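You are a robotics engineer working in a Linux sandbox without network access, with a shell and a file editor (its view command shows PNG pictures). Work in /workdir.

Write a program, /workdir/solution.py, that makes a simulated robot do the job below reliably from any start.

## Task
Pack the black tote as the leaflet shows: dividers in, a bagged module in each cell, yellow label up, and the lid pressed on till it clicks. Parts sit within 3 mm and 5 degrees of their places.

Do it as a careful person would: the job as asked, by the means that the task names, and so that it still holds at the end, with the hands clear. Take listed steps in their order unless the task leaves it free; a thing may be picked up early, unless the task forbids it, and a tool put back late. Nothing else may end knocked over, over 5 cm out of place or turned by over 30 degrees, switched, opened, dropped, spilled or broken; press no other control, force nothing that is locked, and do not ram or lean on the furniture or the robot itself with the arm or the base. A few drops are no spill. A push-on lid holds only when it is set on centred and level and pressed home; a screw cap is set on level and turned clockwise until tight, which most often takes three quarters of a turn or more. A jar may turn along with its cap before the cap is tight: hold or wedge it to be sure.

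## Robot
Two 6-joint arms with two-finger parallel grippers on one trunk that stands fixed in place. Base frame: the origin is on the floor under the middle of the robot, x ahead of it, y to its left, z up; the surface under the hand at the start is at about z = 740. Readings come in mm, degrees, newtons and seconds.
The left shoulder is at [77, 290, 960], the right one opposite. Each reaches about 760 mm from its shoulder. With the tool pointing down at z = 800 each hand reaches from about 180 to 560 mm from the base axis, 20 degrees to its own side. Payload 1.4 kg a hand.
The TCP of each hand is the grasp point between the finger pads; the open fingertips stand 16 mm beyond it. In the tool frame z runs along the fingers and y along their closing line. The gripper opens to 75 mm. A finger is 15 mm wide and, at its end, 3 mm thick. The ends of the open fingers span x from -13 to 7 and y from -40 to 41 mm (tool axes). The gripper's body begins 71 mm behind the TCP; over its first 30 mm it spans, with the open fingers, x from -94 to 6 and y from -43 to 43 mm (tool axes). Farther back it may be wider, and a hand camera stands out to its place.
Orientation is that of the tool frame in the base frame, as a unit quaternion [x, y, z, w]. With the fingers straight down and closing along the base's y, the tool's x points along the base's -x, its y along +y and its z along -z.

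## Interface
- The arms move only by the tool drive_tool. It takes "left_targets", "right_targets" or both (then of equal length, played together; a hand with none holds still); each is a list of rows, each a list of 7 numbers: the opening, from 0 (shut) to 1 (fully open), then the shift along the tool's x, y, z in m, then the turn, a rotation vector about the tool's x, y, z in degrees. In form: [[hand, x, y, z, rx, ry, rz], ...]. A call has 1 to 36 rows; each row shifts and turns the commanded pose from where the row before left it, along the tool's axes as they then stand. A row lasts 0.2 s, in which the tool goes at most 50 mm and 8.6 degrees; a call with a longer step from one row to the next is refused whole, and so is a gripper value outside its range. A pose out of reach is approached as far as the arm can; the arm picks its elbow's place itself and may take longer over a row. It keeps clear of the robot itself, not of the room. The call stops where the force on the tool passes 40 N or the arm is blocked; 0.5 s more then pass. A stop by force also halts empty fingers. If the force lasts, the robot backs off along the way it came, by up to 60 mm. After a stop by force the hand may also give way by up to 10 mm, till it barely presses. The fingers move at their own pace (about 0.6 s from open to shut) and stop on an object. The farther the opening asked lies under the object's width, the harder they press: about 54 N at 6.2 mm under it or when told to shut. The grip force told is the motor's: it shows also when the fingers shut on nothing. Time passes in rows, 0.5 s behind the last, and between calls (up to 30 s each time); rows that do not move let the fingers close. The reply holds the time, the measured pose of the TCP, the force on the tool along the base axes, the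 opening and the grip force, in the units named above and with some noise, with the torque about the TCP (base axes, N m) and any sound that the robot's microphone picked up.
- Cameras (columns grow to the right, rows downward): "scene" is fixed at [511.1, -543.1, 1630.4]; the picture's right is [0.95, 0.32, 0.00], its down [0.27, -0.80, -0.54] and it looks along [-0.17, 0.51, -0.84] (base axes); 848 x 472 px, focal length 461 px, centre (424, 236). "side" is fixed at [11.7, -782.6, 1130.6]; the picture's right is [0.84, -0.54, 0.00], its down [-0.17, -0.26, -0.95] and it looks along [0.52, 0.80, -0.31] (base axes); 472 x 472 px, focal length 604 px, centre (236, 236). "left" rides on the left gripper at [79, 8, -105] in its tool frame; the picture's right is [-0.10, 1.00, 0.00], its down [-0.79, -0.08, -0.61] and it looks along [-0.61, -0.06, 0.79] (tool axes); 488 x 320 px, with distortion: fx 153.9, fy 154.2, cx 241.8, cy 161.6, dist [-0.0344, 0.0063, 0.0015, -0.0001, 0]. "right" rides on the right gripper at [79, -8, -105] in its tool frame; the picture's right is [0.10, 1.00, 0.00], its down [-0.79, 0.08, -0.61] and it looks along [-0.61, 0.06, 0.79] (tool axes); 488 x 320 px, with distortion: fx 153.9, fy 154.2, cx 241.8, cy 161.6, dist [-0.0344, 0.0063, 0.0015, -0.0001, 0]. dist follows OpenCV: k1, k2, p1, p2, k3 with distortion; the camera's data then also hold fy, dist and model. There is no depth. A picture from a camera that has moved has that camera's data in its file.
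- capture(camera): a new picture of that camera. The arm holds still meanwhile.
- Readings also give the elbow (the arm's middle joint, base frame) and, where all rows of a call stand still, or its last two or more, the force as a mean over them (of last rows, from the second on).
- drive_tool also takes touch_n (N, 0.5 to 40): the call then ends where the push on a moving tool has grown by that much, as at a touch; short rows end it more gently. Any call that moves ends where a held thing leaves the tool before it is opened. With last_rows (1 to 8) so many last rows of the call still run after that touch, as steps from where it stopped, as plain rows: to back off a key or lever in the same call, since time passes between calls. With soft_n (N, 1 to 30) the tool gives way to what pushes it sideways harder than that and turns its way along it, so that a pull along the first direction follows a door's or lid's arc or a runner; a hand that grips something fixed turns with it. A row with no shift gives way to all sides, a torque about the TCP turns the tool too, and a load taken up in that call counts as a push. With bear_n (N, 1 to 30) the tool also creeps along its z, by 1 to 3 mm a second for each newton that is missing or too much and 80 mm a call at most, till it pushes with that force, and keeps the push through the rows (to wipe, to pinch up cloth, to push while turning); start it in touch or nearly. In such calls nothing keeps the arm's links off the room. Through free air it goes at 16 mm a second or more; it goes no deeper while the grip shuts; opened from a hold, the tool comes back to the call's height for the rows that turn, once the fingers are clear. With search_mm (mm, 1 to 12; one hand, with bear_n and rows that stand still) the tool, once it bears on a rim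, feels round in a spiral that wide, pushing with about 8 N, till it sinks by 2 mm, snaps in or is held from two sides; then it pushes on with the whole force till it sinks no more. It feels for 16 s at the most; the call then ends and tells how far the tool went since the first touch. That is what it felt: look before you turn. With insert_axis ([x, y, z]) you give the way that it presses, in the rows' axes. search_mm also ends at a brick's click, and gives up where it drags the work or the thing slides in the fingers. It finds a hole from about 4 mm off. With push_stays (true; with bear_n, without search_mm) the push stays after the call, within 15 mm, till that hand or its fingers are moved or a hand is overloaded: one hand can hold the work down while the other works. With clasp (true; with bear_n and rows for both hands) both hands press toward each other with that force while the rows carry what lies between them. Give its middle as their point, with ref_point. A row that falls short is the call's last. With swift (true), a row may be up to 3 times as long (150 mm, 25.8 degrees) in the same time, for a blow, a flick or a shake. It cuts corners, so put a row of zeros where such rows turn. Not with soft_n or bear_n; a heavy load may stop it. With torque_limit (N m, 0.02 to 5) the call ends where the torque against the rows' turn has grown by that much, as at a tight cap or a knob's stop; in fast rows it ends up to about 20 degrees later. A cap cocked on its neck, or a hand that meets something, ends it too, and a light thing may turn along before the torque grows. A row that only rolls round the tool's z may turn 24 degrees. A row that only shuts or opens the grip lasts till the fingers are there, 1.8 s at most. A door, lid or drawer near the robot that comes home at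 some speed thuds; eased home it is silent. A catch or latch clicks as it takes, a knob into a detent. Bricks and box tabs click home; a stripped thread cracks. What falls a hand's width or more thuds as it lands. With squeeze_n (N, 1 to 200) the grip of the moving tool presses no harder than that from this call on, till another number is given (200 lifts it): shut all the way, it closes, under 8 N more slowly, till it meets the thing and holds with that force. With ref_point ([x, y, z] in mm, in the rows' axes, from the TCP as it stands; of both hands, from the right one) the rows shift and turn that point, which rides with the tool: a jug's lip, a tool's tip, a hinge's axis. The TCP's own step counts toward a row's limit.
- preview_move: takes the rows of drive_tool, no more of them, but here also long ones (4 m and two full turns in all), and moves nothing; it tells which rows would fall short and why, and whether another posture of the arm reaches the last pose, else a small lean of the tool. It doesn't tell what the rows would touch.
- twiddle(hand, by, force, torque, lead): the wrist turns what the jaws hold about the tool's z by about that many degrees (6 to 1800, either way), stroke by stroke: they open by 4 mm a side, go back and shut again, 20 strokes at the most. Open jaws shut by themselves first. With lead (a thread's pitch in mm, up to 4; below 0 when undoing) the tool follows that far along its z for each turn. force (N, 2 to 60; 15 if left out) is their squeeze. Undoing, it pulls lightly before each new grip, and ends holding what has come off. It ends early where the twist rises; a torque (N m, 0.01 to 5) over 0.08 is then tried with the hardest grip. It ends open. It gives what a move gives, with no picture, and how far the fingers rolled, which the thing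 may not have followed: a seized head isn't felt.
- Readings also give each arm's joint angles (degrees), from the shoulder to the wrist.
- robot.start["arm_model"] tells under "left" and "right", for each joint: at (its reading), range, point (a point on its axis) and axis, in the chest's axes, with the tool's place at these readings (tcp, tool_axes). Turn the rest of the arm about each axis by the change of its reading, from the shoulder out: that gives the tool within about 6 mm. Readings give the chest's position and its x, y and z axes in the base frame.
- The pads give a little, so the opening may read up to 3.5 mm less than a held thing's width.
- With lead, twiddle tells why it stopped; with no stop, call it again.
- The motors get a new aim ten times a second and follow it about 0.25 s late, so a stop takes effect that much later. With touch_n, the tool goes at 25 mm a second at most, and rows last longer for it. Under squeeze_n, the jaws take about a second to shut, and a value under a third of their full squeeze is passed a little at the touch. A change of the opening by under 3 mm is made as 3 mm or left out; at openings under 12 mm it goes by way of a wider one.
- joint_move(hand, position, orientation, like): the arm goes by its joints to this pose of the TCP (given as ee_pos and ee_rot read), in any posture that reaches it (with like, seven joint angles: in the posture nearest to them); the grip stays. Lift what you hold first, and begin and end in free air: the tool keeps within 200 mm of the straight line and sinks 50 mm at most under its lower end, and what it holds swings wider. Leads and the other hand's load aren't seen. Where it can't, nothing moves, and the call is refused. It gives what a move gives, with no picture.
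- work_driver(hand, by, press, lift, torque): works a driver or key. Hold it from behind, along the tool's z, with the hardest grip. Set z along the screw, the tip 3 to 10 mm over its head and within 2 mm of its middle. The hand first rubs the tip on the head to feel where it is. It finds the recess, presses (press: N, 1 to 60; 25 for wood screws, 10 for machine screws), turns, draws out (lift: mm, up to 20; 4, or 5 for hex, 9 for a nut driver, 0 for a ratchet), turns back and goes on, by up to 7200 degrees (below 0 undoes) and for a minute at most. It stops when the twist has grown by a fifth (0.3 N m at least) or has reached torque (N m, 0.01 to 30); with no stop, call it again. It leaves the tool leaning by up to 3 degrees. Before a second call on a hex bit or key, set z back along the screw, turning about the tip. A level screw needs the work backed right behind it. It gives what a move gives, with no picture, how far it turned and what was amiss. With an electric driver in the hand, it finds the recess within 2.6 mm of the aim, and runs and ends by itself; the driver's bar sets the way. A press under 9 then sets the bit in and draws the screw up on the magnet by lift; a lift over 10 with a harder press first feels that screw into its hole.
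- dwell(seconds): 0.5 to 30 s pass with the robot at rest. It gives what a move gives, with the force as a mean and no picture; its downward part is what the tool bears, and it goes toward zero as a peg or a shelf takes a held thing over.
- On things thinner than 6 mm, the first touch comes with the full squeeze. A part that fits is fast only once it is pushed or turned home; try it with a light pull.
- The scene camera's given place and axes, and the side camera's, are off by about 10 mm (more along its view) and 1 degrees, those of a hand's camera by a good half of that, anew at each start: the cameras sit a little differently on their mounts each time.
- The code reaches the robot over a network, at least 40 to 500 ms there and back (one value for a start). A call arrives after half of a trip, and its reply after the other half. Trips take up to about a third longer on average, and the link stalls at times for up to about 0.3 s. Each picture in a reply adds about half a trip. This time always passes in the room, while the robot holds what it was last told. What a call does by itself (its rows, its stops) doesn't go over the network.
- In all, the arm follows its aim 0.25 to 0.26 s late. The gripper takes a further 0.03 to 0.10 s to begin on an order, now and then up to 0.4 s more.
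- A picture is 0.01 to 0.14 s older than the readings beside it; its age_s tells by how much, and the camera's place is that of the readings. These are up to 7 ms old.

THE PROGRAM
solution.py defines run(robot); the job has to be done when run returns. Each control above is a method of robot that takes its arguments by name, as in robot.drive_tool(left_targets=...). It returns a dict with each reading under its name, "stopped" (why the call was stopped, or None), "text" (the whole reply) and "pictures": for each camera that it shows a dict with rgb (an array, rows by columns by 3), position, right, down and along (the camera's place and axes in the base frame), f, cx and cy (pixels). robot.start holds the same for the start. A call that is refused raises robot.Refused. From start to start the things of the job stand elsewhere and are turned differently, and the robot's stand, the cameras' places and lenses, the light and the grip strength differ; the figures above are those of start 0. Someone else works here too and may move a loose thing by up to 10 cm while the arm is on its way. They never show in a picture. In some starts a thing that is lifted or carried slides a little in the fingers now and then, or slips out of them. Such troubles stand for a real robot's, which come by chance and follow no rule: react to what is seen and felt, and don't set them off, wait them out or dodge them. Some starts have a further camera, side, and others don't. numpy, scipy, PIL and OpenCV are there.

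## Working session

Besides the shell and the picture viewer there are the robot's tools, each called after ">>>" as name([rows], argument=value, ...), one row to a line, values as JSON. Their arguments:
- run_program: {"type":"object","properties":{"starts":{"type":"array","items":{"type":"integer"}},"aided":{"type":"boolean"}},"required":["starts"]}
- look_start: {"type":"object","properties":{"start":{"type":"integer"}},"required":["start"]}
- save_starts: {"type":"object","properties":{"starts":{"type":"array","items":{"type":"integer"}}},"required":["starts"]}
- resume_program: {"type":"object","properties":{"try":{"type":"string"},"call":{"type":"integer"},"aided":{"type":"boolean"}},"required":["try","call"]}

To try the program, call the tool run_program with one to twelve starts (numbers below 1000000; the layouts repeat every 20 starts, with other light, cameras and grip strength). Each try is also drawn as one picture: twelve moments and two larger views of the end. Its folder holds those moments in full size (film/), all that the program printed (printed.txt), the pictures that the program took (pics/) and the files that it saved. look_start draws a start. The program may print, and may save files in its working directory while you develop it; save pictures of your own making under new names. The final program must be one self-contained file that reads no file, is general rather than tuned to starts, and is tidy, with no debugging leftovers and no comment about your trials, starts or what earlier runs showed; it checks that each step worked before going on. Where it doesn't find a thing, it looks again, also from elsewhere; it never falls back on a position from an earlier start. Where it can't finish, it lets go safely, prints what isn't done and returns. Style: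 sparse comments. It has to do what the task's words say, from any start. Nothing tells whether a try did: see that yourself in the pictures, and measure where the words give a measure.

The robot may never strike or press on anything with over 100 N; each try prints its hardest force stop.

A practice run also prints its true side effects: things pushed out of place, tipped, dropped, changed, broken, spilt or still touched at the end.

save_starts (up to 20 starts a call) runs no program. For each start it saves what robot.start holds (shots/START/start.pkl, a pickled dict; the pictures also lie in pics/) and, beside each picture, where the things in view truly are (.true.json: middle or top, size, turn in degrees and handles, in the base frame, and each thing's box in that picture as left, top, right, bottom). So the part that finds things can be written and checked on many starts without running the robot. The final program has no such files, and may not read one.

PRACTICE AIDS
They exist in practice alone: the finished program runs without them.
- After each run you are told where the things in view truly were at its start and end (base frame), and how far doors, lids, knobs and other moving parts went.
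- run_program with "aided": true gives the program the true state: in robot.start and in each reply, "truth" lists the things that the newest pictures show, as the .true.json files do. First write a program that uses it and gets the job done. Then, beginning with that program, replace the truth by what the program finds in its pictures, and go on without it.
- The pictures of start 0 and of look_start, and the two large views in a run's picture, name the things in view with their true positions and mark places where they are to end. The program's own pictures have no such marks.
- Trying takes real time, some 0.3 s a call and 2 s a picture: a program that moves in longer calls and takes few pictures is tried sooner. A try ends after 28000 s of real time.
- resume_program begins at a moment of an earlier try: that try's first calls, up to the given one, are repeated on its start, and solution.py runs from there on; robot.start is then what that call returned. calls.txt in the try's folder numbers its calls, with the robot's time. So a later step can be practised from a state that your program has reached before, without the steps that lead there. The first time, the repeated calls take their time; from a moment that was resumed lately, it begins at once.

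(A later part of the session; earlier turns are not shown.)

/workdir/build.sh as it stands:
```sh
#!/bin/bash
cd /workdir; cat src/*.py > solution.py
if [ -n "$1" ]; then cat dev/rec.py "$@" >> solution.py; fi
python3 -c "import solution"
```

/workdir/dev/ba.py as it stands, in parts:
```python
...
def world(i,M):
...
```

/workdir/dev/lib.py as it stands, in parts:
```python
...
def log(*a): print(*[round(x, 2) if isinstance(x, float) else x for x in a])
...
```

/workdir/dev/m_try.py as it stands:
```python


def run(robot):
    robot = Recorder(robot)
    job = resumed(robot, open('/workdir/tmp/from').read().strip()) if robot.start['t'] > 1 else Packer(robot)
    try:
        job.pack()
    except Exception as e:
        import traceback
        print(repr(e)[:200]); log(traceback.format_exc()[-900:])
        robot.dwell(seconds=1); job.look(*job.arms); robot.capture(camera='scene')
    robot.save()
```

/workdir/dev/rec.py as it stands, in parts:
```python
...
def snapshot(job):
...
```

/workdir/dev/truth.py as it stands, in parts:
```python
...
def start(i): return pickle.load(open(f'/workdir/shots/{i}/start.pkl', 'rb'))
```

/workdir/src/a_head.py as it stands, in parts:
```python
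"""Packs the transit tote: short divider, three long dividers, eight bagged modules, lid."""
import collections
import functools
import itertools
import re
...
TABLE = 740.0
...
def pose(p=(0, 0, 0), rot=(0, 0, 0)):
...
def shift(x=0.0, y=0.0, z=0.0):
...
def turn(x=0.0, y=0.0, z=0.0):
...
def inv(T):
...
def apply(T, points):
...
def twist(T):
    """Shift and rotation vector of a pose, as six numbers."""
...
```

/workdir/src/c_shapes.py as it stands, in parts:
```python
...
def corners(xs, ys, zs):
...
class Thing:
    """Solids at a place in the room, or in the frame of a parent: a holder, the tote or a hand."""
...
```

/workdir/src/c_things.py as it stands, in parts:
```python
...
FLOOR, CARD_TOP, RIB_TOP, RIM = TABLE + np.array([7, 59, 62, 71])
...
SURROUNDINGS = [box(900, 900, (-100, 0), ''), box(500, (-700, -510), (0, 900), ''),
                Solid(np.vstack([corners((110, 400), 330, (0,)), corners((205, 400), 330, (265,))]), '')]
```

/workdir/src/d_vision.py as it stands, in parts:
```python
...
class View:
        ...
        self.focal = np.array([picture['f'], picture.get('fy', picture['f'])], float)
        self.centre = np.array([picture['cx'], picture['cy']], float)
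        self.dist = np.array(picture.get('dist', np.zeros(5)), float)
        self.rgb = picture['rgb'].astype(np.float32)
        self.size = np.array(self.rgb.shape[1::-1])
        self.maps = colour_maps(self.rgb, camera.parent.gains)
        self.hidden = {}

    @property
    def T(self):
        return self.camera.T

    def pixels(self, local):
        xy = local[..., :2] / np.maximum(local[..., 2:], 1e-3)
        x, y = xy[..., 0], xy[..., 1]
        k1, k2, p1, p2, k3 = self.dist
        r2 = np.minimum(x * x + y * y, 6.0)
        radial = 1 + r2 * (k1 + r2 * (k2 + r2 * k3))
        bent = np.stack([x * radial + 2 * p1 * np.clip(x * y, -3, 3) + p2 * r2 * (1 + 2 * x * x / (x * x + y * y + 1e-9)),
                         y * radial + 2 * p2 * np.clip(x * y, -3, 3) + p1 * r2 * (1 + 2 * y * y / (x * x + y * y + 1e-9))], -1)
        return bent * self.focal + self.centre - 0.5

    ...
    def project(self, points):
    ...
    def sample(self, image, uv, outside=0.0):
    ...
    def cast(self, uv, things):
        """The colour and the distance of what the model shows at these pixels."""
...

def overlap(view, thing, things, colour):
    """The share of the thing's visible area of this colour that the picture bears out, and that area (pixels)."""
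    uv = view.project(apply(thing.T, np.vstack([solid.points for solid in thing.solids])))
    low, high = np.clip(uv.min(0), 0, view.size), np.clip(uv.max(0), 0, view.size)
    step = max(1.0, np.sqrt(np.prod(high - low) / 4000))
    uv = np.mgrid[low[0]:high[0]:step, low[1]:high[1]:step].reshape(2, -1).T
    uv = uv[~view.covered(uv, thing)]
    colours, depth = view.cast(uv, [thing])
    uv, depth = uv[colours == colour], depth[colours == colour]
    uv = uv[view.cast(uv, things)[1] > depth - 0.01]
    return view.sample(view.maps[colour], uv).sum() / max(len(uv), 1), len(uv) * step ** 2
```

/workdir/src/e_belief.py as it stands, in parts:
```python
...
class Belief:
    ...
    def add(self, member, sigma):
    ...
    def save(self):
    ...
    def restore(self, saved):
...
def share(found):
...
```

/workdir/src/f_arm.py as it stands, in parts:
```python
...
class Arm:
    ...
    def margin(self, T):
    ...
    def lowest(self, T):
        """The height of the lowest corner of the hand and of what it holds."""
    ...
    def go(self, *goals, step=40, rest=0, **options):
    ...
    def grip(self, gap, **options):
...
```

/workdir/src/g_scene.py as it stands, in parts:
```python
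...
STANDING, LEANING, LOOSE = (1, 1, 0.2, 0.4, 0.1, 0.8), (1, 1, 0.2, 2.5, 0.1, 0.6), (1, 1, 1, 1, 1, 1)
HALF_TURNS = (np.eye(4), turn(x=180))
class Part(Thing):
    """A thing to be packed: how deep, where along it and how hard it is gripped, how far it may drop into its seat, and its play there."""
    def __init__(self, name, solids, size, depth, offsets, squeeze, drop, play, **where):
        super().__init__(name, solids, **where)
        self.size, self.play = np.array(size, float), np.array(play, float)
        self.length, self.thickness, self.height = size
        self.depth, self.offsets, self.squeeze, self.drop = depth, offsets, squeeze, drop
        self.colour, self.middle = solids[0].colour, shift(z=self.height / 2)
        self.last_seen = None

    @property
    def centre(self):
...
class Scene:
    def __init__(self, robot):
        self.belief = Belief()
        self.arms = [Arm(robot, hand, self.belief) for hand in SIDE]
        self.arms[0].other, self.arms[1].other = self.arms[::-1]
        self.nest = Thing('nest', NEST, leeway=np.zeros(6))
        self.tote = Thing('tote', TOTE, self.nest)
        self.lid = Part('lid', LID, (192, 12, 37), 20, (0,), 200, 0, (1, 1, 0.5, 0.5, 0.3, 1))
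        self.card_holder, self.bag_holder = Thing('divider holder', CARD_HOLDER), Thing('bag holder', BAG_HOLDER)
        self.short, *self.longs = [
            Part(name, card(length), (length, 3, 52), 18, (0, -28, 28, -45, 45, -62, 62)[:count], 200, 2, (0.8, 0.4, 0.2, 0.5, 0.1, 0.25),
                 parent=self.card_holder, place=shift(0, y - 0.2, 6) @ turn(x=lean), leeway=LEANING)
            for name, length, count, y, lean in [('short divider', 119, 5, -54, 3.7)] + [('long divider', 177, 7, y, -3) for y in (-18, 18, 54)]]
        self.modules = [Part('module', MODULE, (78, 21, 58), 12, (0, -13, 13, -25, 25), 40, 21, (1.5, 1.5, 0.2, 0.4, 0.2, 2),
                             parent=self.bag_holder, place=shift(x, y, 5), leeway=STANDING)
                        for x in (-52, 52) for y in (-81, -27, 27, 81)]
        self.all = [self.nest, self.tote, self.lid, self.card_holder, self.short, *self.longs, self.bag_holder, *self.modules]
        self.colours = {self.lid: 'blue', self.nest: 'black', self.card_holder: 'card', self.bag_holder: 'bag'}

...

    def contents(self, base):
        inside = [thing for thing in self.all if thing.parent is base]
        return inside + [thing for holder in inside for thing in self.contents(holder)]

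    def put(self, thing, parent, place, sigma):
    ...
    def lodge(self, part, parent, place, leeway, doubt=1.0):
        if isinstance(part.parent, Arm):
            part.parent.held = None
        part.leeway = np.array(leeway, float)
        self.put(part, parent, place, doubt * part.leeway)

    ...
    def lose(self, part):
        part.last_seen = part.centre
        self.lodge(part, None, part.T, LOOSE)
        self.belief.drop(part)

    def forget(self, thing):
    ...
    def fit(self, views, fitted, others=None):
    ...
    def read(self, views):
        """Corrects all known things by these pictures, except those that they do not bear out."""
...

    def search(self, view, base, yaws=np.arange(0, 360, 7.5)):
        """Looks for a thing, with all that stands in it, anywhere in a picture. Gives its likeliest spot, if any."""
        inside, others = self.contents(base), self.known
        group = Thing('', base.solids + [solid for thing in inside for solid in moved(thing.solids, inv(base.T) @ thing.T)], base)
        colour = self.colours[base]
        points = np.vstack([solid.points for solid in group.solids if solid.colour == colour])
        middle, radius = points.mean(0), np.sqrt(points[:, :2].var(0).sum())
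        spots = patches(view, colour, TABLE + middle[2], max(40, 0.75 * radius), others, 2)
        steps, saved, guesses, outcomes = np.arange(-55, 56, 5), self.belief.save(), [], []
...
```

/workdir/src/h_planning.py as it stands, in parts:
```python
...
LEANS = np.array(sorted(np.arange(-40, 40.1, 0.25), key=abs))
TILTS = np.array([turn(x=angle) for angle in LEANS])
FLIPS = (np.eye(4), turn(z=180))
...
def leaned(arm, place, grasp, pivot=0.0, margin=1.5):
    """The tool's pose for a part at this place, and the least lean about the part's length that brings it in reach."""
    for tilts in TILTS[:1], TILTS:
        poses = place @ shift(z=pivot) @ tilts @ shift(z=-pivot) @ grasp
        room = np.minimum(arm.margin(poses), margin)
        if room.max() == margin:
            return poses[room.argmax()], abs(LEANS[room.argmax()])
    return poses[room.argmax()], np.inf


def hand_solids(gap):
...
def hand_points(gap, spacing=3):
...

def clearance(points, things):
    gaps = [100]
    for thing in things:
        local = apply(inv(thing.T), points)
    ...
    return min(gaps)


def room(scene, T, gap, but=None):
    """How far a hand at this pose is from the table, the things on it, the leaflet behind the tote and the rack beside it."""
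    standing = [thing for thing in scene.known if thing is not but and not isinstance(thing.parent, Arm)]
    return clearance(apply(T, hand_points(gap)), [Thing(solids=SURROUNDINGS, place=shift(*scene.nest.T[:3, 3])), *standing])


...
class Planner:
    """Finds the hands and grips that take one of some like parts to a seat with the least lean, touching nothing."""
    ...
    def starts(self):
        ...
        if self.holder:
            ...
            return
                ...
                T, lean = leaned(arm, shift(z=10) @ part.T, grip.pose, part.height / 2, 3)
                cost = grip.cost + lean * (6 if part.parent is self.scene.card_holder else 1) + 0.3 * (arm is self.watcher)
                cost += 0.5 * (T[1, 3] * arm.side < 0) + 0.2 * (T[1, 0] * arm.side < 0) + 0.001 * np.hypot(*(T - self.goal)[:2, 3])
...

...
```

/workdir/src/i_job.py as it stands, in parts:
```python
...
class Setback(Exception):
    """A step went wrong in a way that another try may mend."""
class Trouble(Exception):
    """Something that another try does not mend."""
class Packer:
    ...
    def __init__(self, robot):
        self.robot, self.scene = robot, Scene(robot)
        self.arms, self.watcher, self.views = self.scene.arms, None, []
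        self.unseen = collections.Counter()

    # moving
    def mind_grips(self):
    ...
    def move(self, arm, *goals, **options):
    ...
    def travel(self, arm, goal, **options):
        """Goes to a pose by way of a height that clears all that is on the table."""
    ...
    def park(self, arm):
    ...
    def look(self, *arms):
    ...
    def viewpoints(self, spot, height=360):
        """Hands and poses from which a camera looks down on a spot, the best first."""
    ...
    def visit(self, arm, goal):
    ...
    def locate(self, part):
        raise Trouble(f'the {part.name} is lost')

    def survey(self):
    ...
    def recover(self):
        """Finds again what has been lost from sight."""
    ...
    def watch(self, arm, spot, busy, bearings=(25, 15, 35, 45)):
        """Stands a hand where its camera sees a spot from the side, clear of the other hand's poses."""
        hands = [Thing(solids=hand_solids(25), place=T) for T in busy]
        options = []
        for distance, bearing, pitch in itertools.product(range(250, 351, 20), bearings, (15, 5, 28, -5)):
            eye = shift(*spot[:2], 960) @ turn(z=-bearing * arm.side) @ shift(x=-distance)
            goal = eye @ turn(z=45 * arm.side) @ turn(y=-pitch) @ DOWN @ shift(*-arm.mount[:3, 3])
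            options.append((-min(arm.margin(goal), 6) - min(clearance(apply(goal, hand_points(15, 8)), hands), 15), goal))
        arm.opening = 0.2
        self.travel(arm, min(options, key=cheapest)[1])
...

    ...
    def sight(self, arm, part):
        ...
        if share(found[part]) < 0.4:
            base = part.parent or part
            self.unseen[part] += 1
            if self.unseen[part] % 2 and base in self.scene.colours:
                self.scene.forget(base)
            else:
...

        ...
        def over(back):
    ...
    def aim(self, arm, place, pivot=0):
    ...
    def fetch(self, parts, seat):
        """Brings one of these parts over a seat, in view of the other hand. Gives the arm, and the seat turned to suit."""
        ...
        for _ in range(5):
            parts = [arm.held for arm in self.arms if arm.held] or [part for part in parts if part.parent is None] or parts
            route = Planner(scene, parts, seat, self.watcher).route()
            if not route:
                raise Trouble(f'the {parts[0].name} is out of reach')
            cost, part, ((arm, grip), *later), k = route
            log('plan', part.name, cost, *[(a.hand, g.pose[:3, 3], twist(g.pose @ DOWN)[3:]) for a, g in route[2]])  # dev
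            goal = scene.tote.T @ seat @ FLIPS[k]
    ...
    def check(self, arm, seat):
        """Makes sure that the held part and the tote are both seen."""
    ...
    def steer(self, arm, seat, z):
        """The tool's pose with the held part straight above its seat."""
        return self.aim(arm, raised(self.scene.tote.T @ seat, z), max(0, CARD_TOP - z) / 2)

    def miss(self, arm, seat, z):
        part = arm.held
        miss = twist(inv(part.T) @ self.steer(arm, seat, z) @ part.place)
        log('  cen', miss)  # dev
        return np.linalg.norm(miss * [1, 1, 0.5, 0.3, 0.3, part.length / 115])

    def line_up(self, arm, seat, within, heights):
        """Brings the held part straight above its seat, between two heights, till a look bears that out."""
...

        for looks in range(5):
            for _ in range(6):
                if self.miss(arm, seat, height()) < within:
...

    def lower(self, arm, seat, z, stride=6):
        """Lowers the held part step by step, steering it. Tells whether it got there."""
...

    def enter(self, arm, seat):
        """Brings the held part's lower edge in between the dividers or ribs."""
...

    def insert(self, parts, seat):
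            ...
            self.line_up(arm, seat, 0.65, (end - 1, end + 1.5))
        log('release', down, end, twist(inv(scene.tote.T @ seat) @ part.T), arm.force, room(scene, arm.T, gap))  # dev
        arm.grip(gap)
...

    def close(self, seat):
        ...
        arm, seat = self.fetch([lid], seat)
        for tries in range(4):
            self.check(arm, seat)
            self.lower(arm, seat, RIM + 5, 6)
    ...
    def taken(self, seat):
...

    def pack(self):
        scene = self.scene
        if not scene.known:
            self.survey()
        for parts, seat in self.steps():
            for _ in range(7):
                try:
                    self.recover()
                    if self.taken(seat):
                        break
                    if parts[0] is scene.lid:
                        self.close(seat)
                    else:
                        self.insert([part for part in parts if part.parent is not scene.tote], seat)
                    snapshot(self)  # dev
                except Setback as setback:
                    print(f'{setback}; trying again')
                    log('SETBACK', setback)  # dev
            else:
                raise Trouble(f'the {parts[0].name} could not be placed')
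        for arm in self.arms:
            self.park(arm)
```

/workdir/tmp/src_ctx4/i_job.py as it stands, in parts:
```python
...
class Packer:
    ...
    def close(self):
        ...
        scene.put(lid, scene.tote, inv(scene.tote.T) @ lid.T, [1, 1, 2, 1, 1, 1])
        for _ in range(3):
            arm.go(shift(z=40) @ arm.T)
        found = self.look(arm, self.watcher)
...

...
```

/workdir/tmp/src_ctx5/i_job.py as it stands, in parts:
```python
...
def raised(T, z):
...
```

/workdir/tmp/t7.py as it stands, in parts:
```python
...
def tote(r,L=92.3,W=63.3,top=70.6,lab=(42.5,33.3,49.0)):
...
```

View /workdir/tmp/a.png

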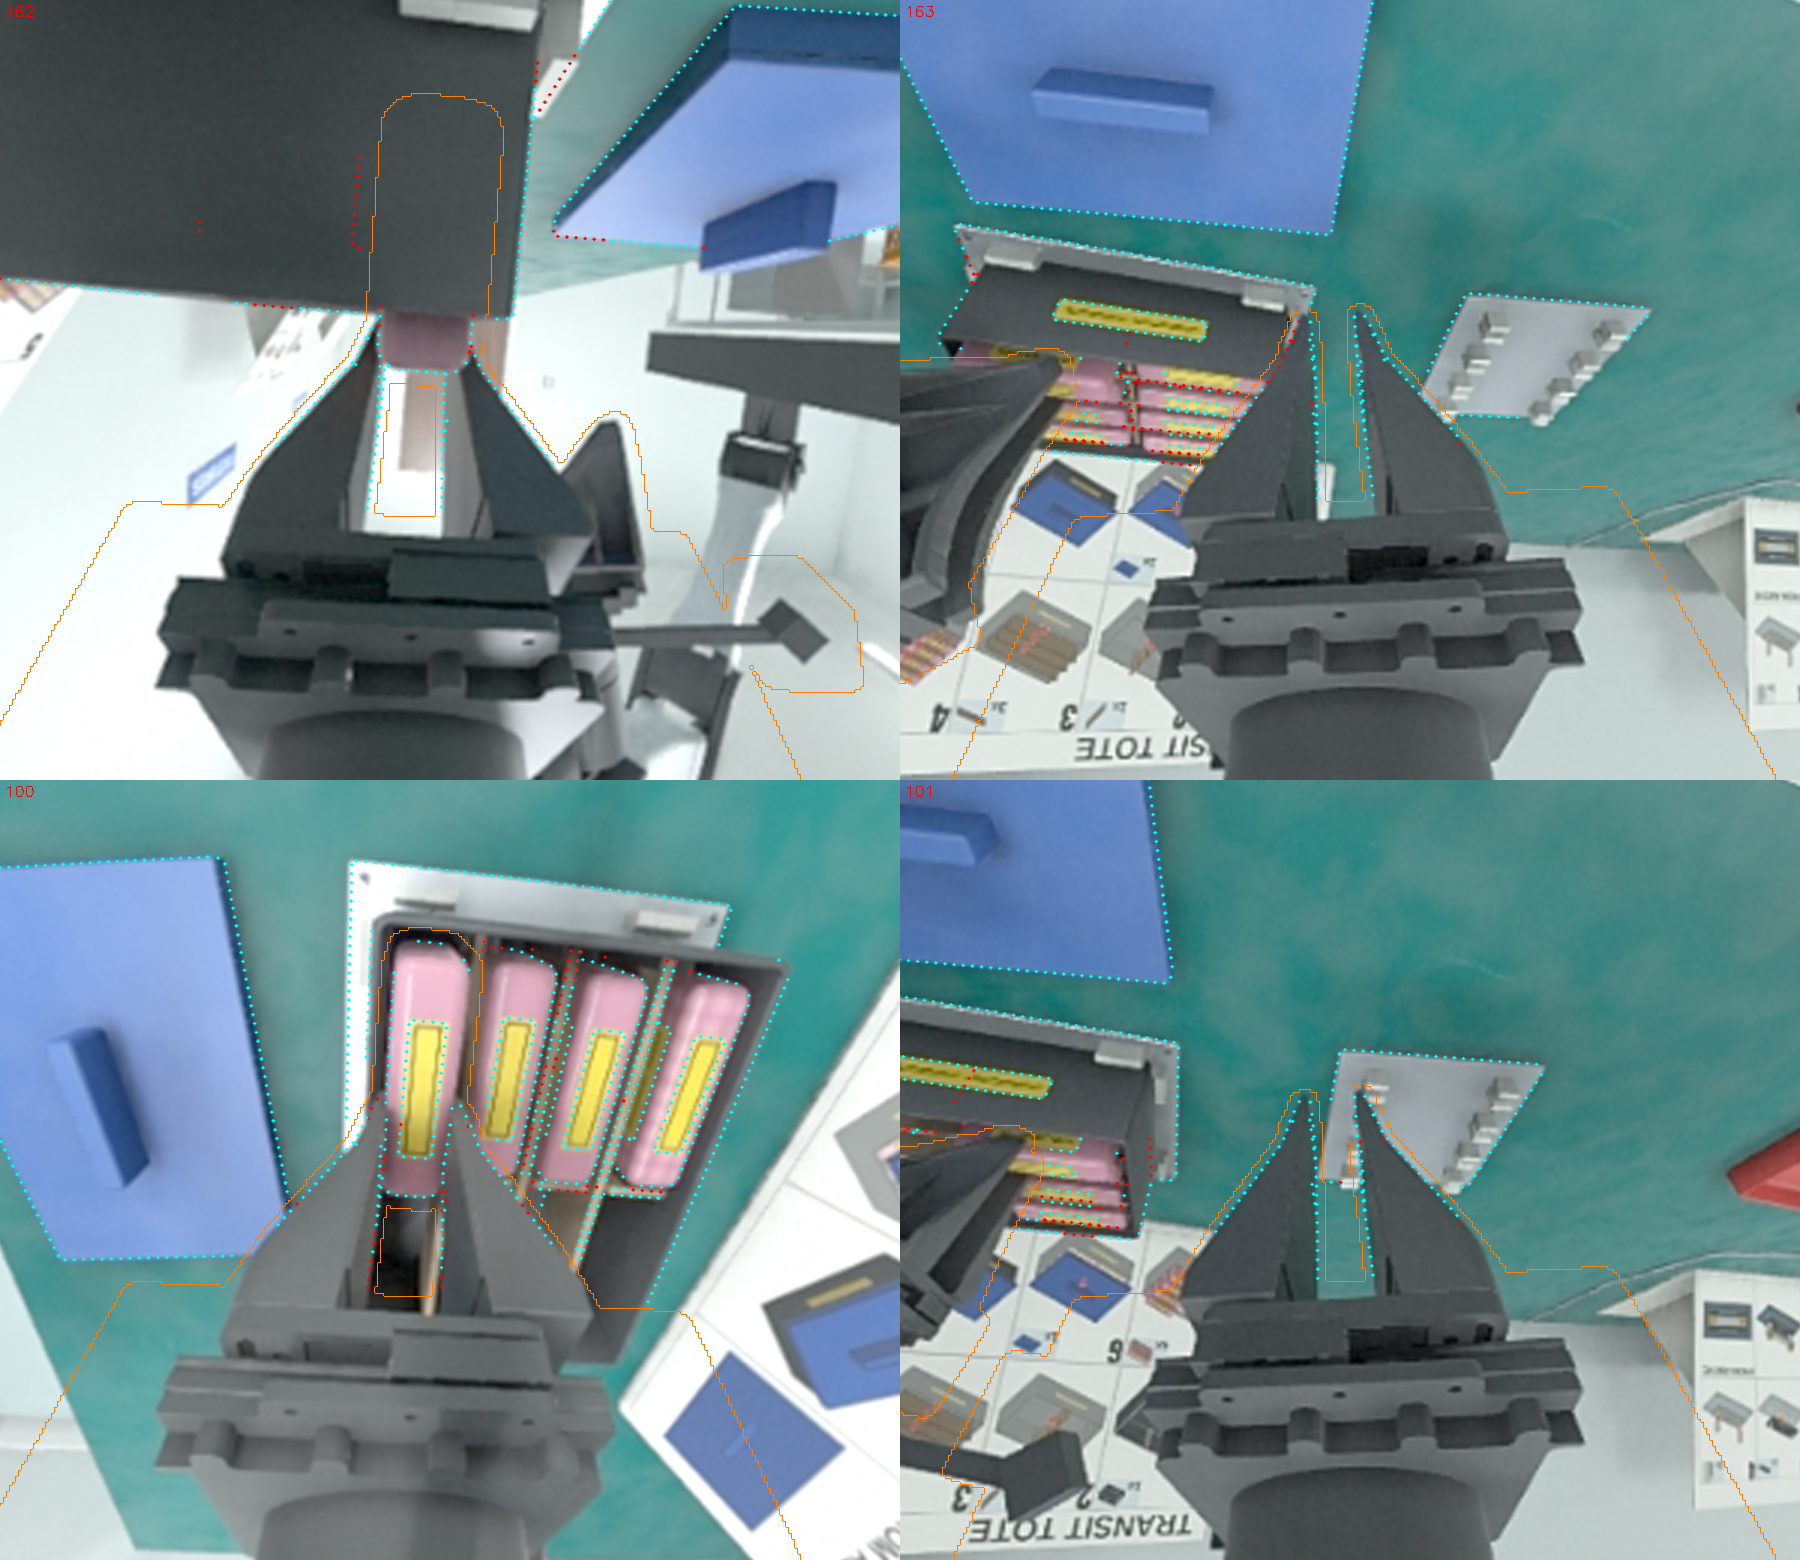

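```bash
cd /workdir; cp -r src tmp/src_020; grep -hE "LID|SETBACK|BLOCKED" runs/01[6-8]*/log.txt runs/020*/log.txt | sed -E 's/^p[0-9]+ //' | cut -c1-90 | sort | uniq -c | sort -rn | head -50; cat dev/needs.py | head -24; python3 - <<'EOF'
import pickle
L=pickle.load(open('/workdir/runs/016_start168/log.pkl','rb'))
for c,r in L[-4:]:
    for x in r.get('truth',[]):
        if 'module' in x['name'] and x['centre'][1]<-100: print(x)
EOF
```

```text
     30 BLOCKED
      7 SETBACK the module does not go in
      4 SETBACK the long divider is not where it was
      2 SETBACK the module slipped out
      1 SETBACK the short divider is not where it was
      1 SETBACK the short divider and the tote are not seen together
      1 SETBACK the module and the tote are not seen together
      1 LID True (243,255) [0.4 0.3 -0.4 -0.2 -0.0 0.0]
      1 LID True (241,253) [-0.5 -0.5 -0.2 0.1 0.2 0.2]
      1 LID True (241,241) [-0.0 -1.0 -0.5 0.1 -0.1 0.2]
      1 LID True (236,252) [-0.1 -0.7 -0.4 -0.1 0.0 -0.0]
      1 LID True (236,251) [0.6 0.1 -0.3 -0.1 -0.1 -0.2]
      1 LID True (231,252) [-0.3 0.2 -0.2 0.1 -0.0 0.3]
      1 LID True (227,245) [0.3 0.3 -0.3 0.1 0.1 0.2]
      1 LID True (225,243) [0.4 -0.1 -0.2 -0.0 -0.0 0.2]
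      1 LID True (224,250) [-0.0 0.4 -0.1 0.0 0.0 -0.2]
      1 LID True (218,251) [0.2 -0.2 -0.2 -0.0 0.1 -0.2]
      1 LID True (218,242) [0.1 0.5 0.1 -0.2 -0.0 0.1]
      1 LID True (217,242) [-0.3 -0.7 -0.0 -0.0 0.0 0.2]
      1 LID True (216,247) [-0.1 0.2 -0.7 0.1 -0.0 -0.0]
      1 LID True (209,233) [-0.5 0.4 -0.8 -0.2 0.2 -0.1]
      1 LID False (236,250) [0.4 -0.7 3.2 0.1 1.8 0.5]
import sys; sys.path.insert(0,'/workdir/dev')
from lib import *
TOTES=[(480,-20),(430,-120),(480,30),(430,-70),(480,-20),(480,-120),(530,30),(430,-20),(530,30),(530,30),(480,30),(430,-20),(430,80),(480,30),(530,-120),(480,-20),(430,80),(580,-70),(480,-20),(480,80)]
def scene(s):
    class R: start=start(s)
    job=Packer(R); sc=job.scene; tr=truth(s); g=lambda n:[x for x in tr if n in x['name']]
    at=lambda x:shift(*x['centre'][:2],740)@turn(z=x['yaw'])
    sc.put(sc.nest,None,shift(*TOTES[s%20],740)@turn(z=90),np.ones(6))
    if g('divider holder'):
        T=at(g('divider holder')[0])
        if g('short') and apply(inv(T),g('short')[0]['centre'])[1]>0: T=T@turn(z=180)
    else:
        L=g('long divider'); T=at(g('short')[0]); 
        if apply(inv(T),L[0]['centre'])[1]<0: T=T@turn(z=180)
        T=T@shift(y=54)
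    sc.put(sc.card_holder,None,T,np.ones(6))
    M=g('bagged'); c=g('bag holder')[0]['centre'] if g('bag holder') else np.mean([m['centre'] for m in M],0)
    sc.put(sc.bag_holder,None,shift(*c[:2],740)@turn(z=M[0]['yaw']),np.ones(6))
    sc.put(sc.lid,None,at(g('lid')[0]) if g('lid') else shift(*(sc.nest.T[:2,3]-[180,0]),740)@turn(z=90),np.ones(6))
    for t in sc.all:
        if t not in sc.known: sc.belief.add(t,np.ones(6))
    return job
if __name__=='__main__':
  for s in range(20):
{'name': 'bagged module', 'centre': [547.0, -174.0, 765.0], 'size': [78.0, 21.0, 58.0], 'yaw': -81.0, 'tilt': 90, 'foot_top_z': [755.0, 776.0]}
{'name': 'bagged module', 'centre': [596.0, -282.0, 774.0], 'size': [78.0, 21.0, 58.0], 'yaw': -80.0, 'tilt': 0, 'foot_top_z': [745.0, 803.0]}
{'name': 'bagged module', 'centre': [547.0, -174.0, 765.0], 'size': [78.0, 21.0, 58.0], 'yaw': -81.0, 'tilt': 90, 'foot_top_z': [755.0, 776.0]}
{'name': 'bagged module', 'centre': [596.0, -282.0, 774.0], 'size': [78.0, 21.0, 58.0], 'yaw': -80.0, 'tilt': 0, 'foot_top_z': [745.0, 803.0]}
{'name': 'bagged module', 'centre': [547.0, -174.0, 765.0], 'size': [78.0, 21.0, 58.0], 'yaw': -81.0, 'tilt': 90, 'foot_top_z': [755.0, 776.0]}
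{'name': 'bagged module', 'centre': [596.0, -282.0, 774.0], 'size': [78.0, 21.0, 58.0], 'yaw': -80.0, 'tilt': 0, 'foot_top_z': [745.0, 803.0]}
{'name': 'bagged module', 'centre': [547.0, -174.0, 765.0], 'size': [78.0, 21.0, 58.0], 'yaw': -81.0, 'tilt': 90, 'foot_top_z': [755.0, 776.0]}
{'name': 'bagged module', 'centre': [596.0, -282.0, 774.0], 'size': [78.0, 21.0, 58.0], 'yaw': -80.0, 'tilt': 0, 'foot_top_z': [745.0, 803.0]}
```

```bash
cd /workdir; python3 - <<'EOF'
import re
def sub(path, old, new, count=1):
    s=open(path).read(); assert s.count(old)>=1, (path, old); assert count!=1 or s.count(old)==1, (path, old, s.count(old)); open(path,'w').write(s.replace(old,new))

# ---- vision
sub('src/d_vision.py', '''    def pixels(self, local):''', '''    def kept(self):
        """Makes the picture hold after its arm has moved on."""
        self.camera, self.hidden[True] = Thing(place=self.T), self.hidden[False]
        return self

    def pixels(self, local):''')
sub('src/d_vision.py', '''def overlap(view, thing, things, colour):''', '''def unexplained(view, colour, things):
    """For each pixel, how much it speaks for a further thing of this colour, and how far off the known things are."""
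    shape = view.rgb.shape[:2]
    uv = np.indices(shape, float)[::-1].reshape(2, -1).T
    colours, depth = view.cast(uv, things)
    own = [solid.colour for thing in things if thing.solids[0].colour == colour for solid in thing.solids]
    known = cv2.dilate(np.isin(colours, own).reshape(shape).astype(np.uint8), np.ones((3, 3)))
    gain = np.minimum(2 * view.maps[colour] - 1, 1 - 0.9 * known) * (1 - view.hidden[False])
    return np.float32(gain), np.float32(np.minimum(depth, 2000).reshape(shape))


def skin(size, spacing):
    """Points all over a box about the origin, with normals as long as the area that each stands for."""
    points, normals = [], []
    for axis, sign in itertools.product(range(3), (1, -1)):
        counts = np.where(np.arange(3) == axis, 1, np.ceil(size / spacing))
        face = (corners(*[(np.arange(n) + 0.5) / n - 0.5 for n in counts]) + sign / 2 * np.eye(3)[axis]) * size
        points += list(face)
        normals += [sign * np.eye(3)[axis] * size.prod() / size[axis] / len(face)] * len(face)
    return np.array(points), np.array(normals)


def stray_box(views, size, colour, things, spot, span):
    """The pose of a box near a spot that best covers what the views show of its colour and no known thing accounts for."""
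    maps, random = [unexplained(view, colour, things) for view in views], np.random.default_rng(0)
    points, normals = skin(size, np.sqrt(size.prod() / size.min() / 40))

    def evidence(world, facing=None):
        total = 0
        for view, (gain, depth) in zip(views, maps):
            rays, uv = view.T[:3, 3] - world, view.project(world)
            distance = np.linalg.norm(rays, axis=-1)
            weight = 1 if facing is None else np.maximum((facing * rays).sum(-1), 0) / distance ** 3
            total += weight * np.where(distance < view.sample(depth, uv) + 3, view.sample(gain, uv), -0.1 - (world[..., 2] < TABLE - 2))
        return total

    across = np.arange(-span, span, 6)
    cells = corners(spot[0] + across, spot[1] + across, np.arange(TABLE + 2, RIM + 40, 6))
    middles = cells[random.choice(np.argsort(-evidence(cells))[:size.prod().astype(int) // 400 + 150], 4000)]
    rests = Rotation.from_rotvec([(0, 0, 0), (90, 0, 0), (0, 90, 0)], degrees=True)[random.integers(3, size=4000)]
    turns = Rotation.from_rotvec(random.uniform(0, 360, (4000, 1)) * [0, 0, 1], degrees=True) * rests
    for spread in np.geomspace(14, 0.7, 12):
        axes = turns.as_matrix().transpose(0, 2, 1)
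        best = np.argsort(-evidence(middles[:, None] + points @ axes, normals @ axes).sum(1))[:int(4 * spread) + 4]
        picks = np.resize(best, 1000)
        steps = random.normal(0, spread, (1000, 6)) * random.random((1000, 6)) * (np.arange(1000) >= len(best))[:, None]
        middles, turns = middles[picks] + steps[:, :3], Rotation.from_rotvec(2 * steps[:, 3:], degrees=True) * turns[picks]
    return pose(middles[0], turns[0].as_matrix())


def overlap(view, thing, things, colour):''')

# ---- scene
sub('src/g_scene.py', '''    def search(self, view, base,''', '''    def retrieve(self, views, part, spot, span):
        """Looks for a part that may lie in any way, in kept views from several sides. Tells whether it was found."""
        points, others, saved, outcomes = part.solids[0].points, self.known, self.belief.save(), []
        lying = stray_box(views, np.ptp(points, axis=0), part.colour, [self.surroundings, *others], spot, span)
        for flip in HALF_TURNS:
            self.lodge(part, None, lying @ flip @ shift(z=-points[:, 2].max() / 2), LOOSE, 3)
            met, shown = self.belief.fit([(view, part) for view in views], [part, *others])[part]
            slots = sum(1 - view.sample(view.maps['card'], view.project(apply(part.T, part.slots))).max(initial=0) for view in views)
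            log('lying', part.name, met, shown, slots, part.centre, part.T[2, :3])  # dev
            if met > max(20, 0.4 * shown) and (part is not self.lid or part.T[2, 2] > 0):
                outcomes.append((2 * met - shown + 15 * slots, part.T))
            self.belief.restore(saved)
        if outcomes:
            self.lodge(part, None, max(outcomes, key=lambda outcome: outcome[0])[1], LOOSE, 2)
        return bool(outcomes)

    def search(self, view, base,''')
sub('src/g_scene.py', '''    def contents(self, base):''', '''    @property
    def surroundings(self):
        """The table, the leaflet behind the tote and the rack beside it."""
        return Thing(solids=SURROUNDINGS, place=shift(*self.nest.T[:3, 3]))

    def contents(self, base):''')
sub('src/g_scene.py', '''        self.last_seen = None

''', '''        self.slots, self.last_seen = np.zeros((0, 3)), None

''')
sub('src/g_scene.py', '''        self.modules = [Part(''', '''        self.short.slots = corners((-31, 0, 31), (0,), (36, 44))
        for part in self.longs:
            part.slots = corners((0,), (0,), (6, 12, 18))
        self.modules = [Part(''')
sub('src/g_scene.py', '''        part.leeway = np.array(leeway, float)
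        self.put(part, parent''', '''        part.leeway, part.last_seen = np.array(leeway, float), None
        self.put(part, parent''')
sub('src/g_scene.py', '''        part.last_seen = part.centre
        self.lodge(part, None, part.T, LOOSE)
''', '''        self.lodge(part, None, part.T, LOOSE)
        part.last_seen = part.centre[:2]
''')

# ---- planning
sub('src/h_planning.py', '''    """How far a hand at this pose is from the table, the things on it, the leaflet behind the tote and the rack beside it."""''', '''    """How far a hand at this pose is from all that stands."""''')
sub('src/h_planning.py', '''[Thing(solids=SURROUNDINGS, place=shift(*scene.nest.T[:3, 3])), *standing]''', '''[scene.surroundings, *standing]''')
sub('src/h_planning.py', '''    for tilts in TILTS[:1], TILTS:
        poses = place @ shift(z=pivot) @ tilts @ shift(z=-pivot) @ grasp
''', '''    tilts = TILTS.copy()
    tilts[:, :3, 3] = np.reshape(pivot, (-1, 1)) * ([0, 0, 1] - TILTS[:, :3, 2])
    for count in 1, None:
        poses = place @ tilts[:count] @ grasp
''')
sub('src/h_planning.py', '''(6 if part.parent is self.scene.card_holder else 1)''', '''(6 if part.thickness < 8 < 9 * part.T[2, 2] else 1)''')
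sub('src/h_planning.py', '''def clearance(points, things):''', '''CORE = np.vstack([np.linspace((-44, 0, -240), (-44, 0, -80), 9), np.linspace((-44, 0, -80), (0, 0, 0), 5), (79, 0, -105)])


def clearance(points, things):''')

# ---- job
J='src/i_job.py'
sub(J, '''        self.unseen = collections.Counter()
''', '''        self.setbacks, self.done = 0, []
''')
sub(J, '''        raise Trouble(f'the {part.name} is lost')
''', '''        """Searches for a part that has fallen or been moved: about where it was, then all over."""
        scene = self.scene
        for spot, height in (part.last_seen, 260), (part.last_seen, 360), ((430, 0), 360), ((430, 280), 360), ((430, -280), 360):
            views = []
            for offset in (0, -100), (-20, 0), (70, 0), (0, 100):
                for arm, goal in self.viewpoints(np.add(spot, offset), height)[:1]:
                    self.visit(arm, goal)
                    views.append(self.views[0].kept())
            if len(views) > 1 and scene.retrieve(views, part, spot, height - 120):
                break
        else:
            raise Trouble(f'the {part.name} is lost')
        for (parts, seat), flip in itertools.product(self.steps(), FLIPS):
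            off = twist(inv(scene.tote.T @ seat @ flip) @ part.T)
            if part in parts and part is not scene.lid and np.abs(off).max() < 6 and off[2] < 2.5 and not self.taken(seat):
                scene.lodge(part, scene.tote, inv(scene.tote.T) @ part.T, part.play)
''')
sub(J, '''        hands = [Thing(solids=hand_solids(25), place=T) for T in busy]
        options = []
        for distance, bearing, pitch in itertools.product(range(250, 351, 20), bearings, (15, 5, 28, -5)):''', '''        other, options = np.vstack([apply(T, CORE) for T in busy]), []
        for distance, bearing, pitch in itertools.product(range(250, 391, 20), bearings, (15, 5, 28, -5)):''')
sub(J, '''            options.append((-min(arm.margin(goal), 6) - min(clearance(apply(goal, hand_points(15, 8)), hands), 15), goal))
''', '''            berth = np.linalg.norm(apply(goal, CORE)[:, None] - other, axis=2).min()
            options.append((-min(arm.margin(goal), 6) - 0.3 * min(berth, 150 + 15 * (self.setbacks % 4)), goal))
''')
sub(J, '''            base = part.parent or part
            self.unseen[part] += 1
            if self.unseen[part] % 2 and base in self.scene.colours:
''', '''            base = part.parent or part
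            if base in self.scene.colours and share(found[base]) < 0.4 and self.setbacks % 2 == 0:
''')
sub(J, '''            parts = [arm.held for arm in self.arms if arm.held] or [part for part in parts if part.parent is None] or parts
            route = Planner(scene, parts, seat, self.watcher).route()
''', '''            parts = [arm.held for arm in self.arms if arm.held] or parts
            loose = [part for part in parts if part.parent is None]
            route = loose and Planner(scene, loose, seat, self.watcher).route() or Planner(scene, parts, seat, self.watcher).route()
''')
sub(J, '''        """The tool's pose with the held part straight above its seat."""
        return self.aim(arm, raised(self.scene.tote.T @ seat, z), max(0, CARD_TOP - z) / 2)
''', '''        """The tool's pose with the held part above its seat. A leaning module points at it, as far as its cell lets it."""
        sunk = max(0, CARD_TOP - z)
        pointing = np.maximum(sunk - 3.6 / np.sin(np.radians(np.abs(LEANS) + 0.01)), -sunk / 2)
        pointing = np.maximum(pointing, FLOOR - z)
        return self.aim(arm, raised(self.scene.tote.T @ seat, z), pointing if arm.held in self.scene.modules else sunk / 2)
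''')
s=open(J).read()
a=s.index('    def enter(self, arm, seat):'); b=s.index('        log(\'release\'')
s=s[:a]+'''    def sink(self, arm, seat, z):
        """Lowers the held part into the tote, or else takes it out again."""
        if not self.lower(arm, seat, z):
            self.move(arm, self.aim(arm, raised(arm.held.T, RIM + 8)), step=20)
            raise Setback(f'the {arm.held.name} does not go in')

    def insert(self, parts, seat):
        scene = self.scene
        arm, seat = self.fetch(parts, seat)
        part, gap = arm.held, arm.held.release
        self.check(arm, seat)
        self.lower(arm, seat, RIM + 4, 8)
        self.line_up(arm, seat, 0.8 if part.thickness < 8 else 1.5, (RIM, RIM + 12))
        self.sink(arm, seat, CARD_TOP - 12)
        self.check(arm, seat)
        end = 3 + next(z for z in np.arange(FLOOR - 2, RIM + 60) if room(scene, self.steer(arm, seat, z), gap + 3) > 0.5)
        if part in scene.modules:
            self.sink(arm, seat, end)
            self.line_up(arm, seat, 0.65, (end - 1, end + 1.5))
        else:
            self.lower(arm, seat, end)
'''+s[b:]
open(J,'w').write(s)
EOF
grep -hE "release" runs/020*/log.txt runs/018*/log.txt | awk '{print $3,$4}' | sort | uniq -c
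```

```text
      1 False 767.00
     23 True 748.00
      1 True 749.00
      4 True 750.00
      1 True 751.00
      1 True 753.00
      1 True 755.00
      2 True 756.00
      2 True 758.00
      1 True 759.00
      1 True 762.00
      1 True 763.00
      2 True 764.00
      6 True 765.00
      6 True 766.00
      4 True 767.00
      1 True 768.00
      1 True 770.00
      1 True 773.00
      4 True 774.00
      2 True 775.00
      1 True 776.00
      2 True 777.00
      2 True 778.00
```

```bash
cd /workdir; cat > dev/edit.py <<'EOF'
def sub(path, old, new):
    s=open(path).read(); assert s.count(old)==1, (path, old, s.count(old)); open(path,'w').write(s.replace(old,new))
def between(path, a, b, new):
    s=open(path).read(); i=s.index(a); j=s.index(b,i) if b else len(s); open(path,'w').write(s[:i]+new+s[j:])
J,G,H,F,E,D='src/i_job.py','src/g_scene.py','src/h_planning.py','src/f_arm.py','src/e_belief.py','src/d_vision.py'
EOF
PYTHONPATH=dev python3 - <<'EOF'
from edit import *
sub(J, '''        pointing = np.maximum(sunk - 3.6 / np.sin(np.radians(np.abs(LEANS) + 0.01)), -sunk / 2)
        pointing = np.maximum(pointing, FLOOR - z)
''', '''        pointing = np.maximum(sunk - 3.6 / np.sin(np.radians(np.abs(LEANS) + 0.01)), -min(sunk, 10))
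''')
sub(J, '''        part, gap = arm.held, arm.held.release
''', '''        part = arm.held
        gap = 24 if part in scene.modules else 11
''')
sub(J, "log('release', down, end,", "log('release', end,")
sub(J, '''        for looks in range(5):
            for _ in range(6):''', '''        for looks in range(5):
            for _ in range(5):''')
sub(J, '''        self.robot, self.scene = robot, Scene(robot)
''', '''        self.scene = Scene(robot)
        self.robot = robot  # dev
''')
sub(J, "self.setbacks, self.done = 0, []", "self.setbacks = 0")
sub(J, "            cost, part, ((arm, grip), *later), k = route\n            log('plan', part.name, cost,", "            _, part, ((arm, grip), *later), k = route\n            log('plan', part.name, route[0],")
sub(J, "        for tries in range(4):\n", "        for _ in range(3):\n")
between(J, "    def pack(self):", None, '''    def pack(self):
        scene = self.scene
        if not scene.known:  # dev
            self.survey()
        for parts, seat in self.steps():
            self.setbacks = 0
            while not self.taken(seat):
                try:
                    self.recover()
                    if parts[0] is scene.lid:
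                        self.close(seat)
                    elif not self.taken(seat):
                        self.insert([part for part in parts if part.parent is not scene.tote], seat)
                    snapshot(self)  # dev
                except Setback as setback:
                    log('SETBACK', setback)  # dev
                    self.setbacks += 1
                    if self.setbacks == 8:
                        raise Trouble(setback) from None
                    print(f'{setback}; trying again')

    def let_go(self, arm):
        """Sets what a hand holds down on the freest patch of the table."""
        others = np.array([thing.T[:2, 3] for thing in self.scene.known if thing is not arm.held])
        low = shift(*-arm.held.centre[:2], TABLE + 3 - arm.lowest(arm.T)) @ arm.T

        def freedom(spot):
            return min(np.linalg.norm(others - spot[:2], axis=1).min(), 220) + 10 * min(arm.margin(shift(*spot) @ low), 3)

        self.park(arm.other)
        self.travel(arm, shift(*max(corners(range(240, 481, 40), range(-440, 441, 40), (0,)), key=freedom)) @ low, step=20)
        arm.grip(min(arm.width + 25, 75))
        self.scene.lose(arm.held)
        arm.go(arm.T @ shift(z=-40), step=20)

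    def leave(self):
        """Empties the hands and takes them clear of the tote."""
        for arm in sorted(self.arms, key=lambda arm: not arm.held):
            with contextlib.suppress(Setback):
                if arm.held:
                    self.let_go(arm)
            with contextlib.suppress(Setback):
                self.park(arm)

    def report(self):
        missing = collections.Counter(parts[0].name for parts, seat in self.steps() if not self.taken(seat))
        if missing:
            print('Not in place:', ', '.join(f'{count} x {name}' for name, count in missing.items()))
        else:
            print('The tote is packed and its lid has clicked.')


def run(robot):
    packer = Packer(robot)
    try:
        packer.pack()
    except Exception as trouble:
        print(f'Cannot go on: {trouble}')
    packer.report()
    packer.leave()
''')
sub('src/a_head.py', "import collections\n", "import collections\nimport contextlib\n")
sub('dev/m_try.py', '''    try:
        job.pack()''', '''    try:
        globals().get('meddle', lambda job: None)(job)
        job.pack()''')
sub('dev/m_try.py', "    robot.save()", "    job.report(); job.leave(); robot.save()")
EOF
sed -n '/def close/,/# the whole/p' src/i_job.py; cat dev/view.py | head -20
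```

```text
    def close(self, seat):
        scene, lid = self.scene, self.scene.lid
        arm, seat = self.fetch([lid], seat)
        for _ in range(3):
            self.check(arm, seat)
            self.lower(arm, seat, RIM + 5, 6)
            for bearings in (80, 70, 90), (25, 15, 35, 45):
                self.watch(arm.other, lid.centre, [arm.T], bearings)
                self.line_up(arm, seat, 0.6, (RIM + 3, RIM + 10))
            self.lower(arm, seat, RIM - 12, 4)
            self.check(arm, seat)
            if lid.T[2, 3] < RIM - 3:
                break
            self.move(arm, self.aim(arm, raised(lid.T, RIM + 10)), step=10)
        else:
            raise Setback('the lid does not go over the rim')
        arm.clicked, rest = False, arm.T
        for depth in range(12, 160, 6):
            stop = arm.go(shift(z=-depth) @ rest, step=6, gain=(0, 0, 0))
            log('press', stop, twist(inv(scene.tote.T @ seat) @ lid.T), arm.force)  # dev
            if stop or arm.force[2] > 37 or arm.clicked:
                break
        arm.go(shift(z=-3) @ rest, step=10)
        if not arm.clicked:
            raise Setback('the lid did not click')
        arm.grip(30)
        scene.lodge(lid, scene.tote, seat, lid.play)
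        arm.go(shift(z=45) @ rest, step=20)
        found = self.look(arm, self.watcher)
        log('LID', arm.clicked, tuple(found[lid]), twist(inv(seat) @ lid.place))  # dev

    # the whole
import pickle, cv2, numpy as np, sys
def pics(run):
    L = pickle.load(open(f'/workdir/runs/{run}/log.pkl', 'rb')); out = []; last = None
    for t, r in L:
        if 'left_ee_pos' in r: last = r
        if t != 'start':
            for c, p in r.get('pictures', {}).items(): out.append((c, p, last))
    return out
def sheet(ims, cols, path, labels=None, scale=1):
    ims = [cv2.resize(np.ascontiguousarray(i), None, fx=scale, fy=scale, interpolation=cv2.INTER_CUBIC) for i in ims]
    H = max(i.shape[0] for i in ims); W = max(i.shape[1] for i in ims)
    S = np.zeros((H * -(-len(ims) // cols), W * cols, 3), np.uint8)
    for k, i in enumerate(ims):
        i = np.ascontiguousarray(i[:, :, ::-1]); cv2.putText(i, str(labels[k] if labels else k), (4, 16), 0, 0.5, (0, 0, 255), 1)
        S[k // cols * H:k // cols * H + i.shape[0], k % cols * W:k % cols * W + i.shape[1]] = i
    cv2.imwrite(path, S)
def gam(im, g=0.6): return (255 * (im / 255.) ** g).astype(np.uint8)
```

```bash
cd /workdir; PYTHONPATH=dev python3 - <<'EOF'
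from edit import *
sub(J, '''        arm, seat = self.fetch([lid], seat)
''', '''        arm, seat = self.fetch([lid], seat)
        arm.clicked = False
''')
sub(J, "        arm.clicked, rest = False, arm.T\n", "        rest = arm.T\n")
sub(J, '''        found = self.look(arm, self.watcher)
        log('LID', arm.clicked, tuple(found[lid]), twist(inv(seat) @ lid.place))  # dev
''', '''        found = self.look(arm, self.watcher)
        log('LID', arm.clicked, tuple(found[lid]), twist(inv(seat) @ lid.place))  # dev
        if share(found[lid]) < 0.3:
            scene.lose(lid)
            raise Trouble('the lid clicked, but is not seen on the tote')
''')
EOF
cat > dev/m_meddle.py <<'EOF'


def meddle(job):
    rng = np.random.default_rng(int(abs(job.robot.start['left_ee_pos'][0]) * 10)); sc = job.scene
    steps, pick, dropped = list(job.steps()), job.pick, set()
    job.steps = lambda: [steps[k] for k in (0, 2, 6, 9, 12)]
    def dropping(arm, part, grip, meanwhile):
        pick(arm, part, grip, meanwhile)
        key = len(sc.contents(sc.tote))
        if key in dropped: return
        dropped.add(key); variant = rng.integers(3); log('MEDDLE', part.name, variant)
        if variant == 0: arm.go(shift(z=-15) @ arm.T)
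        if variant == 1: arm.go(arm.T @ shift(y=14) @ turn(z=8))
        if variant == 2:
            others = np.array([t.T[:2, 3] for t in sc.known if t is not part]); low = shift(*-part.centre[:2]) @ arm.T
            spot = max(corners(range(280, 481, 40), range(-400, 401, 40), (0,)), key=lambda s: min(np.linalg.norm(others - s[:2], axis=1).min(), 190) + 10 * min(arm.margin(shift(*s) @ low), 10) - 0.05 * np.linalg.norm(s[:2] - part.centre[:2]))
            job.park(arm.other); job.travel(arm, shift(*spot) @ low @ turn(x=6))
        arm.grip(arm.width + 12); job.mind_grips()
    job.pick = dropping
EOF
cat > dev/t_watch.py <<'EOF'
import os; os.environ['OMP_NUM_THREADS'] = os.environ['OPENBLAS_NUM_THREADS'] = '1'
from needs import *
for s in map(int,sys.argv[1:]):
    job=scene(s); sc=job.scene; out=[]
    for parts,seat in job.steps():
        parts=[p for p in parts if p.parent is not sc.tote]
        c,part,holds,k=Planner(sc,parts,seat,None).route(); arm,grip=holds[-1]
        goal=sc.tote.T@seat@FLIPS[k]; busy=[leaned(arm, raised(goal, z), grip.pose)[0] for z in (job.CLEAR, RIB_TOP, goal[2, 3])]
        def travel(a,T):
            eye=(T@a.mount)[:3,3]-goal[:3,3]; b=np.linalg.norm(apply(T,CORE)[:,None]-np.vstack([apply(x,CORE) for x in busy]),axis=2).min()
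            out.append('%s%d/%d/%d'%(a.hand[0],np.hypot(*eye[:2]),abs(np.degrees(np.arctan2(-eye[1],-eye[0]))),b))
        job.travel=travel; job.watch(arm.other,goal[:3,3],busy)
        sc.lodge(part,sc.tote,seat@FLIPS[k],part.play)
    print(s,*out)
EOF
cd dev; python3 t_watch.py 1 9 17 12; cd ..; ./build.sh dev/m_try.py dev/m_meddle.py
```

```text
1 l249/35/154 l250/24/188 r250/24/202 r250/24/188 l250/24/154 l249/15/150 l249/15/150 l270/14/157 l270/14/152 l270/14/152 l270/14/152 l270/14/152 l250/24/155
9 r250/35/156 r250/25/168 r250/24/152 r250/24/187 l250/25/200 l250/24/201 l250/24/192 l250/24/182 l250/25/173 l250/24/192 l249/15/150 l250/24/166 r250/24/175
17 r249/45/168 l250/24/204 r250/24/217 r250/24/204 r250/24/198 l250/24/201 l250/24/184 l250/24/150 l250/24/165 l250/24/164 l250/24/184 l250/24/184 l250/24/187
12 r250/35/154 r270/25/152 r250/15/150 r250/15/150 r250/24/176 l250/24/182 l250/24/176 l250/24/176 l250/25/176 l250/24/166 l250/24/154 l250/14/151 r250/24/156
```

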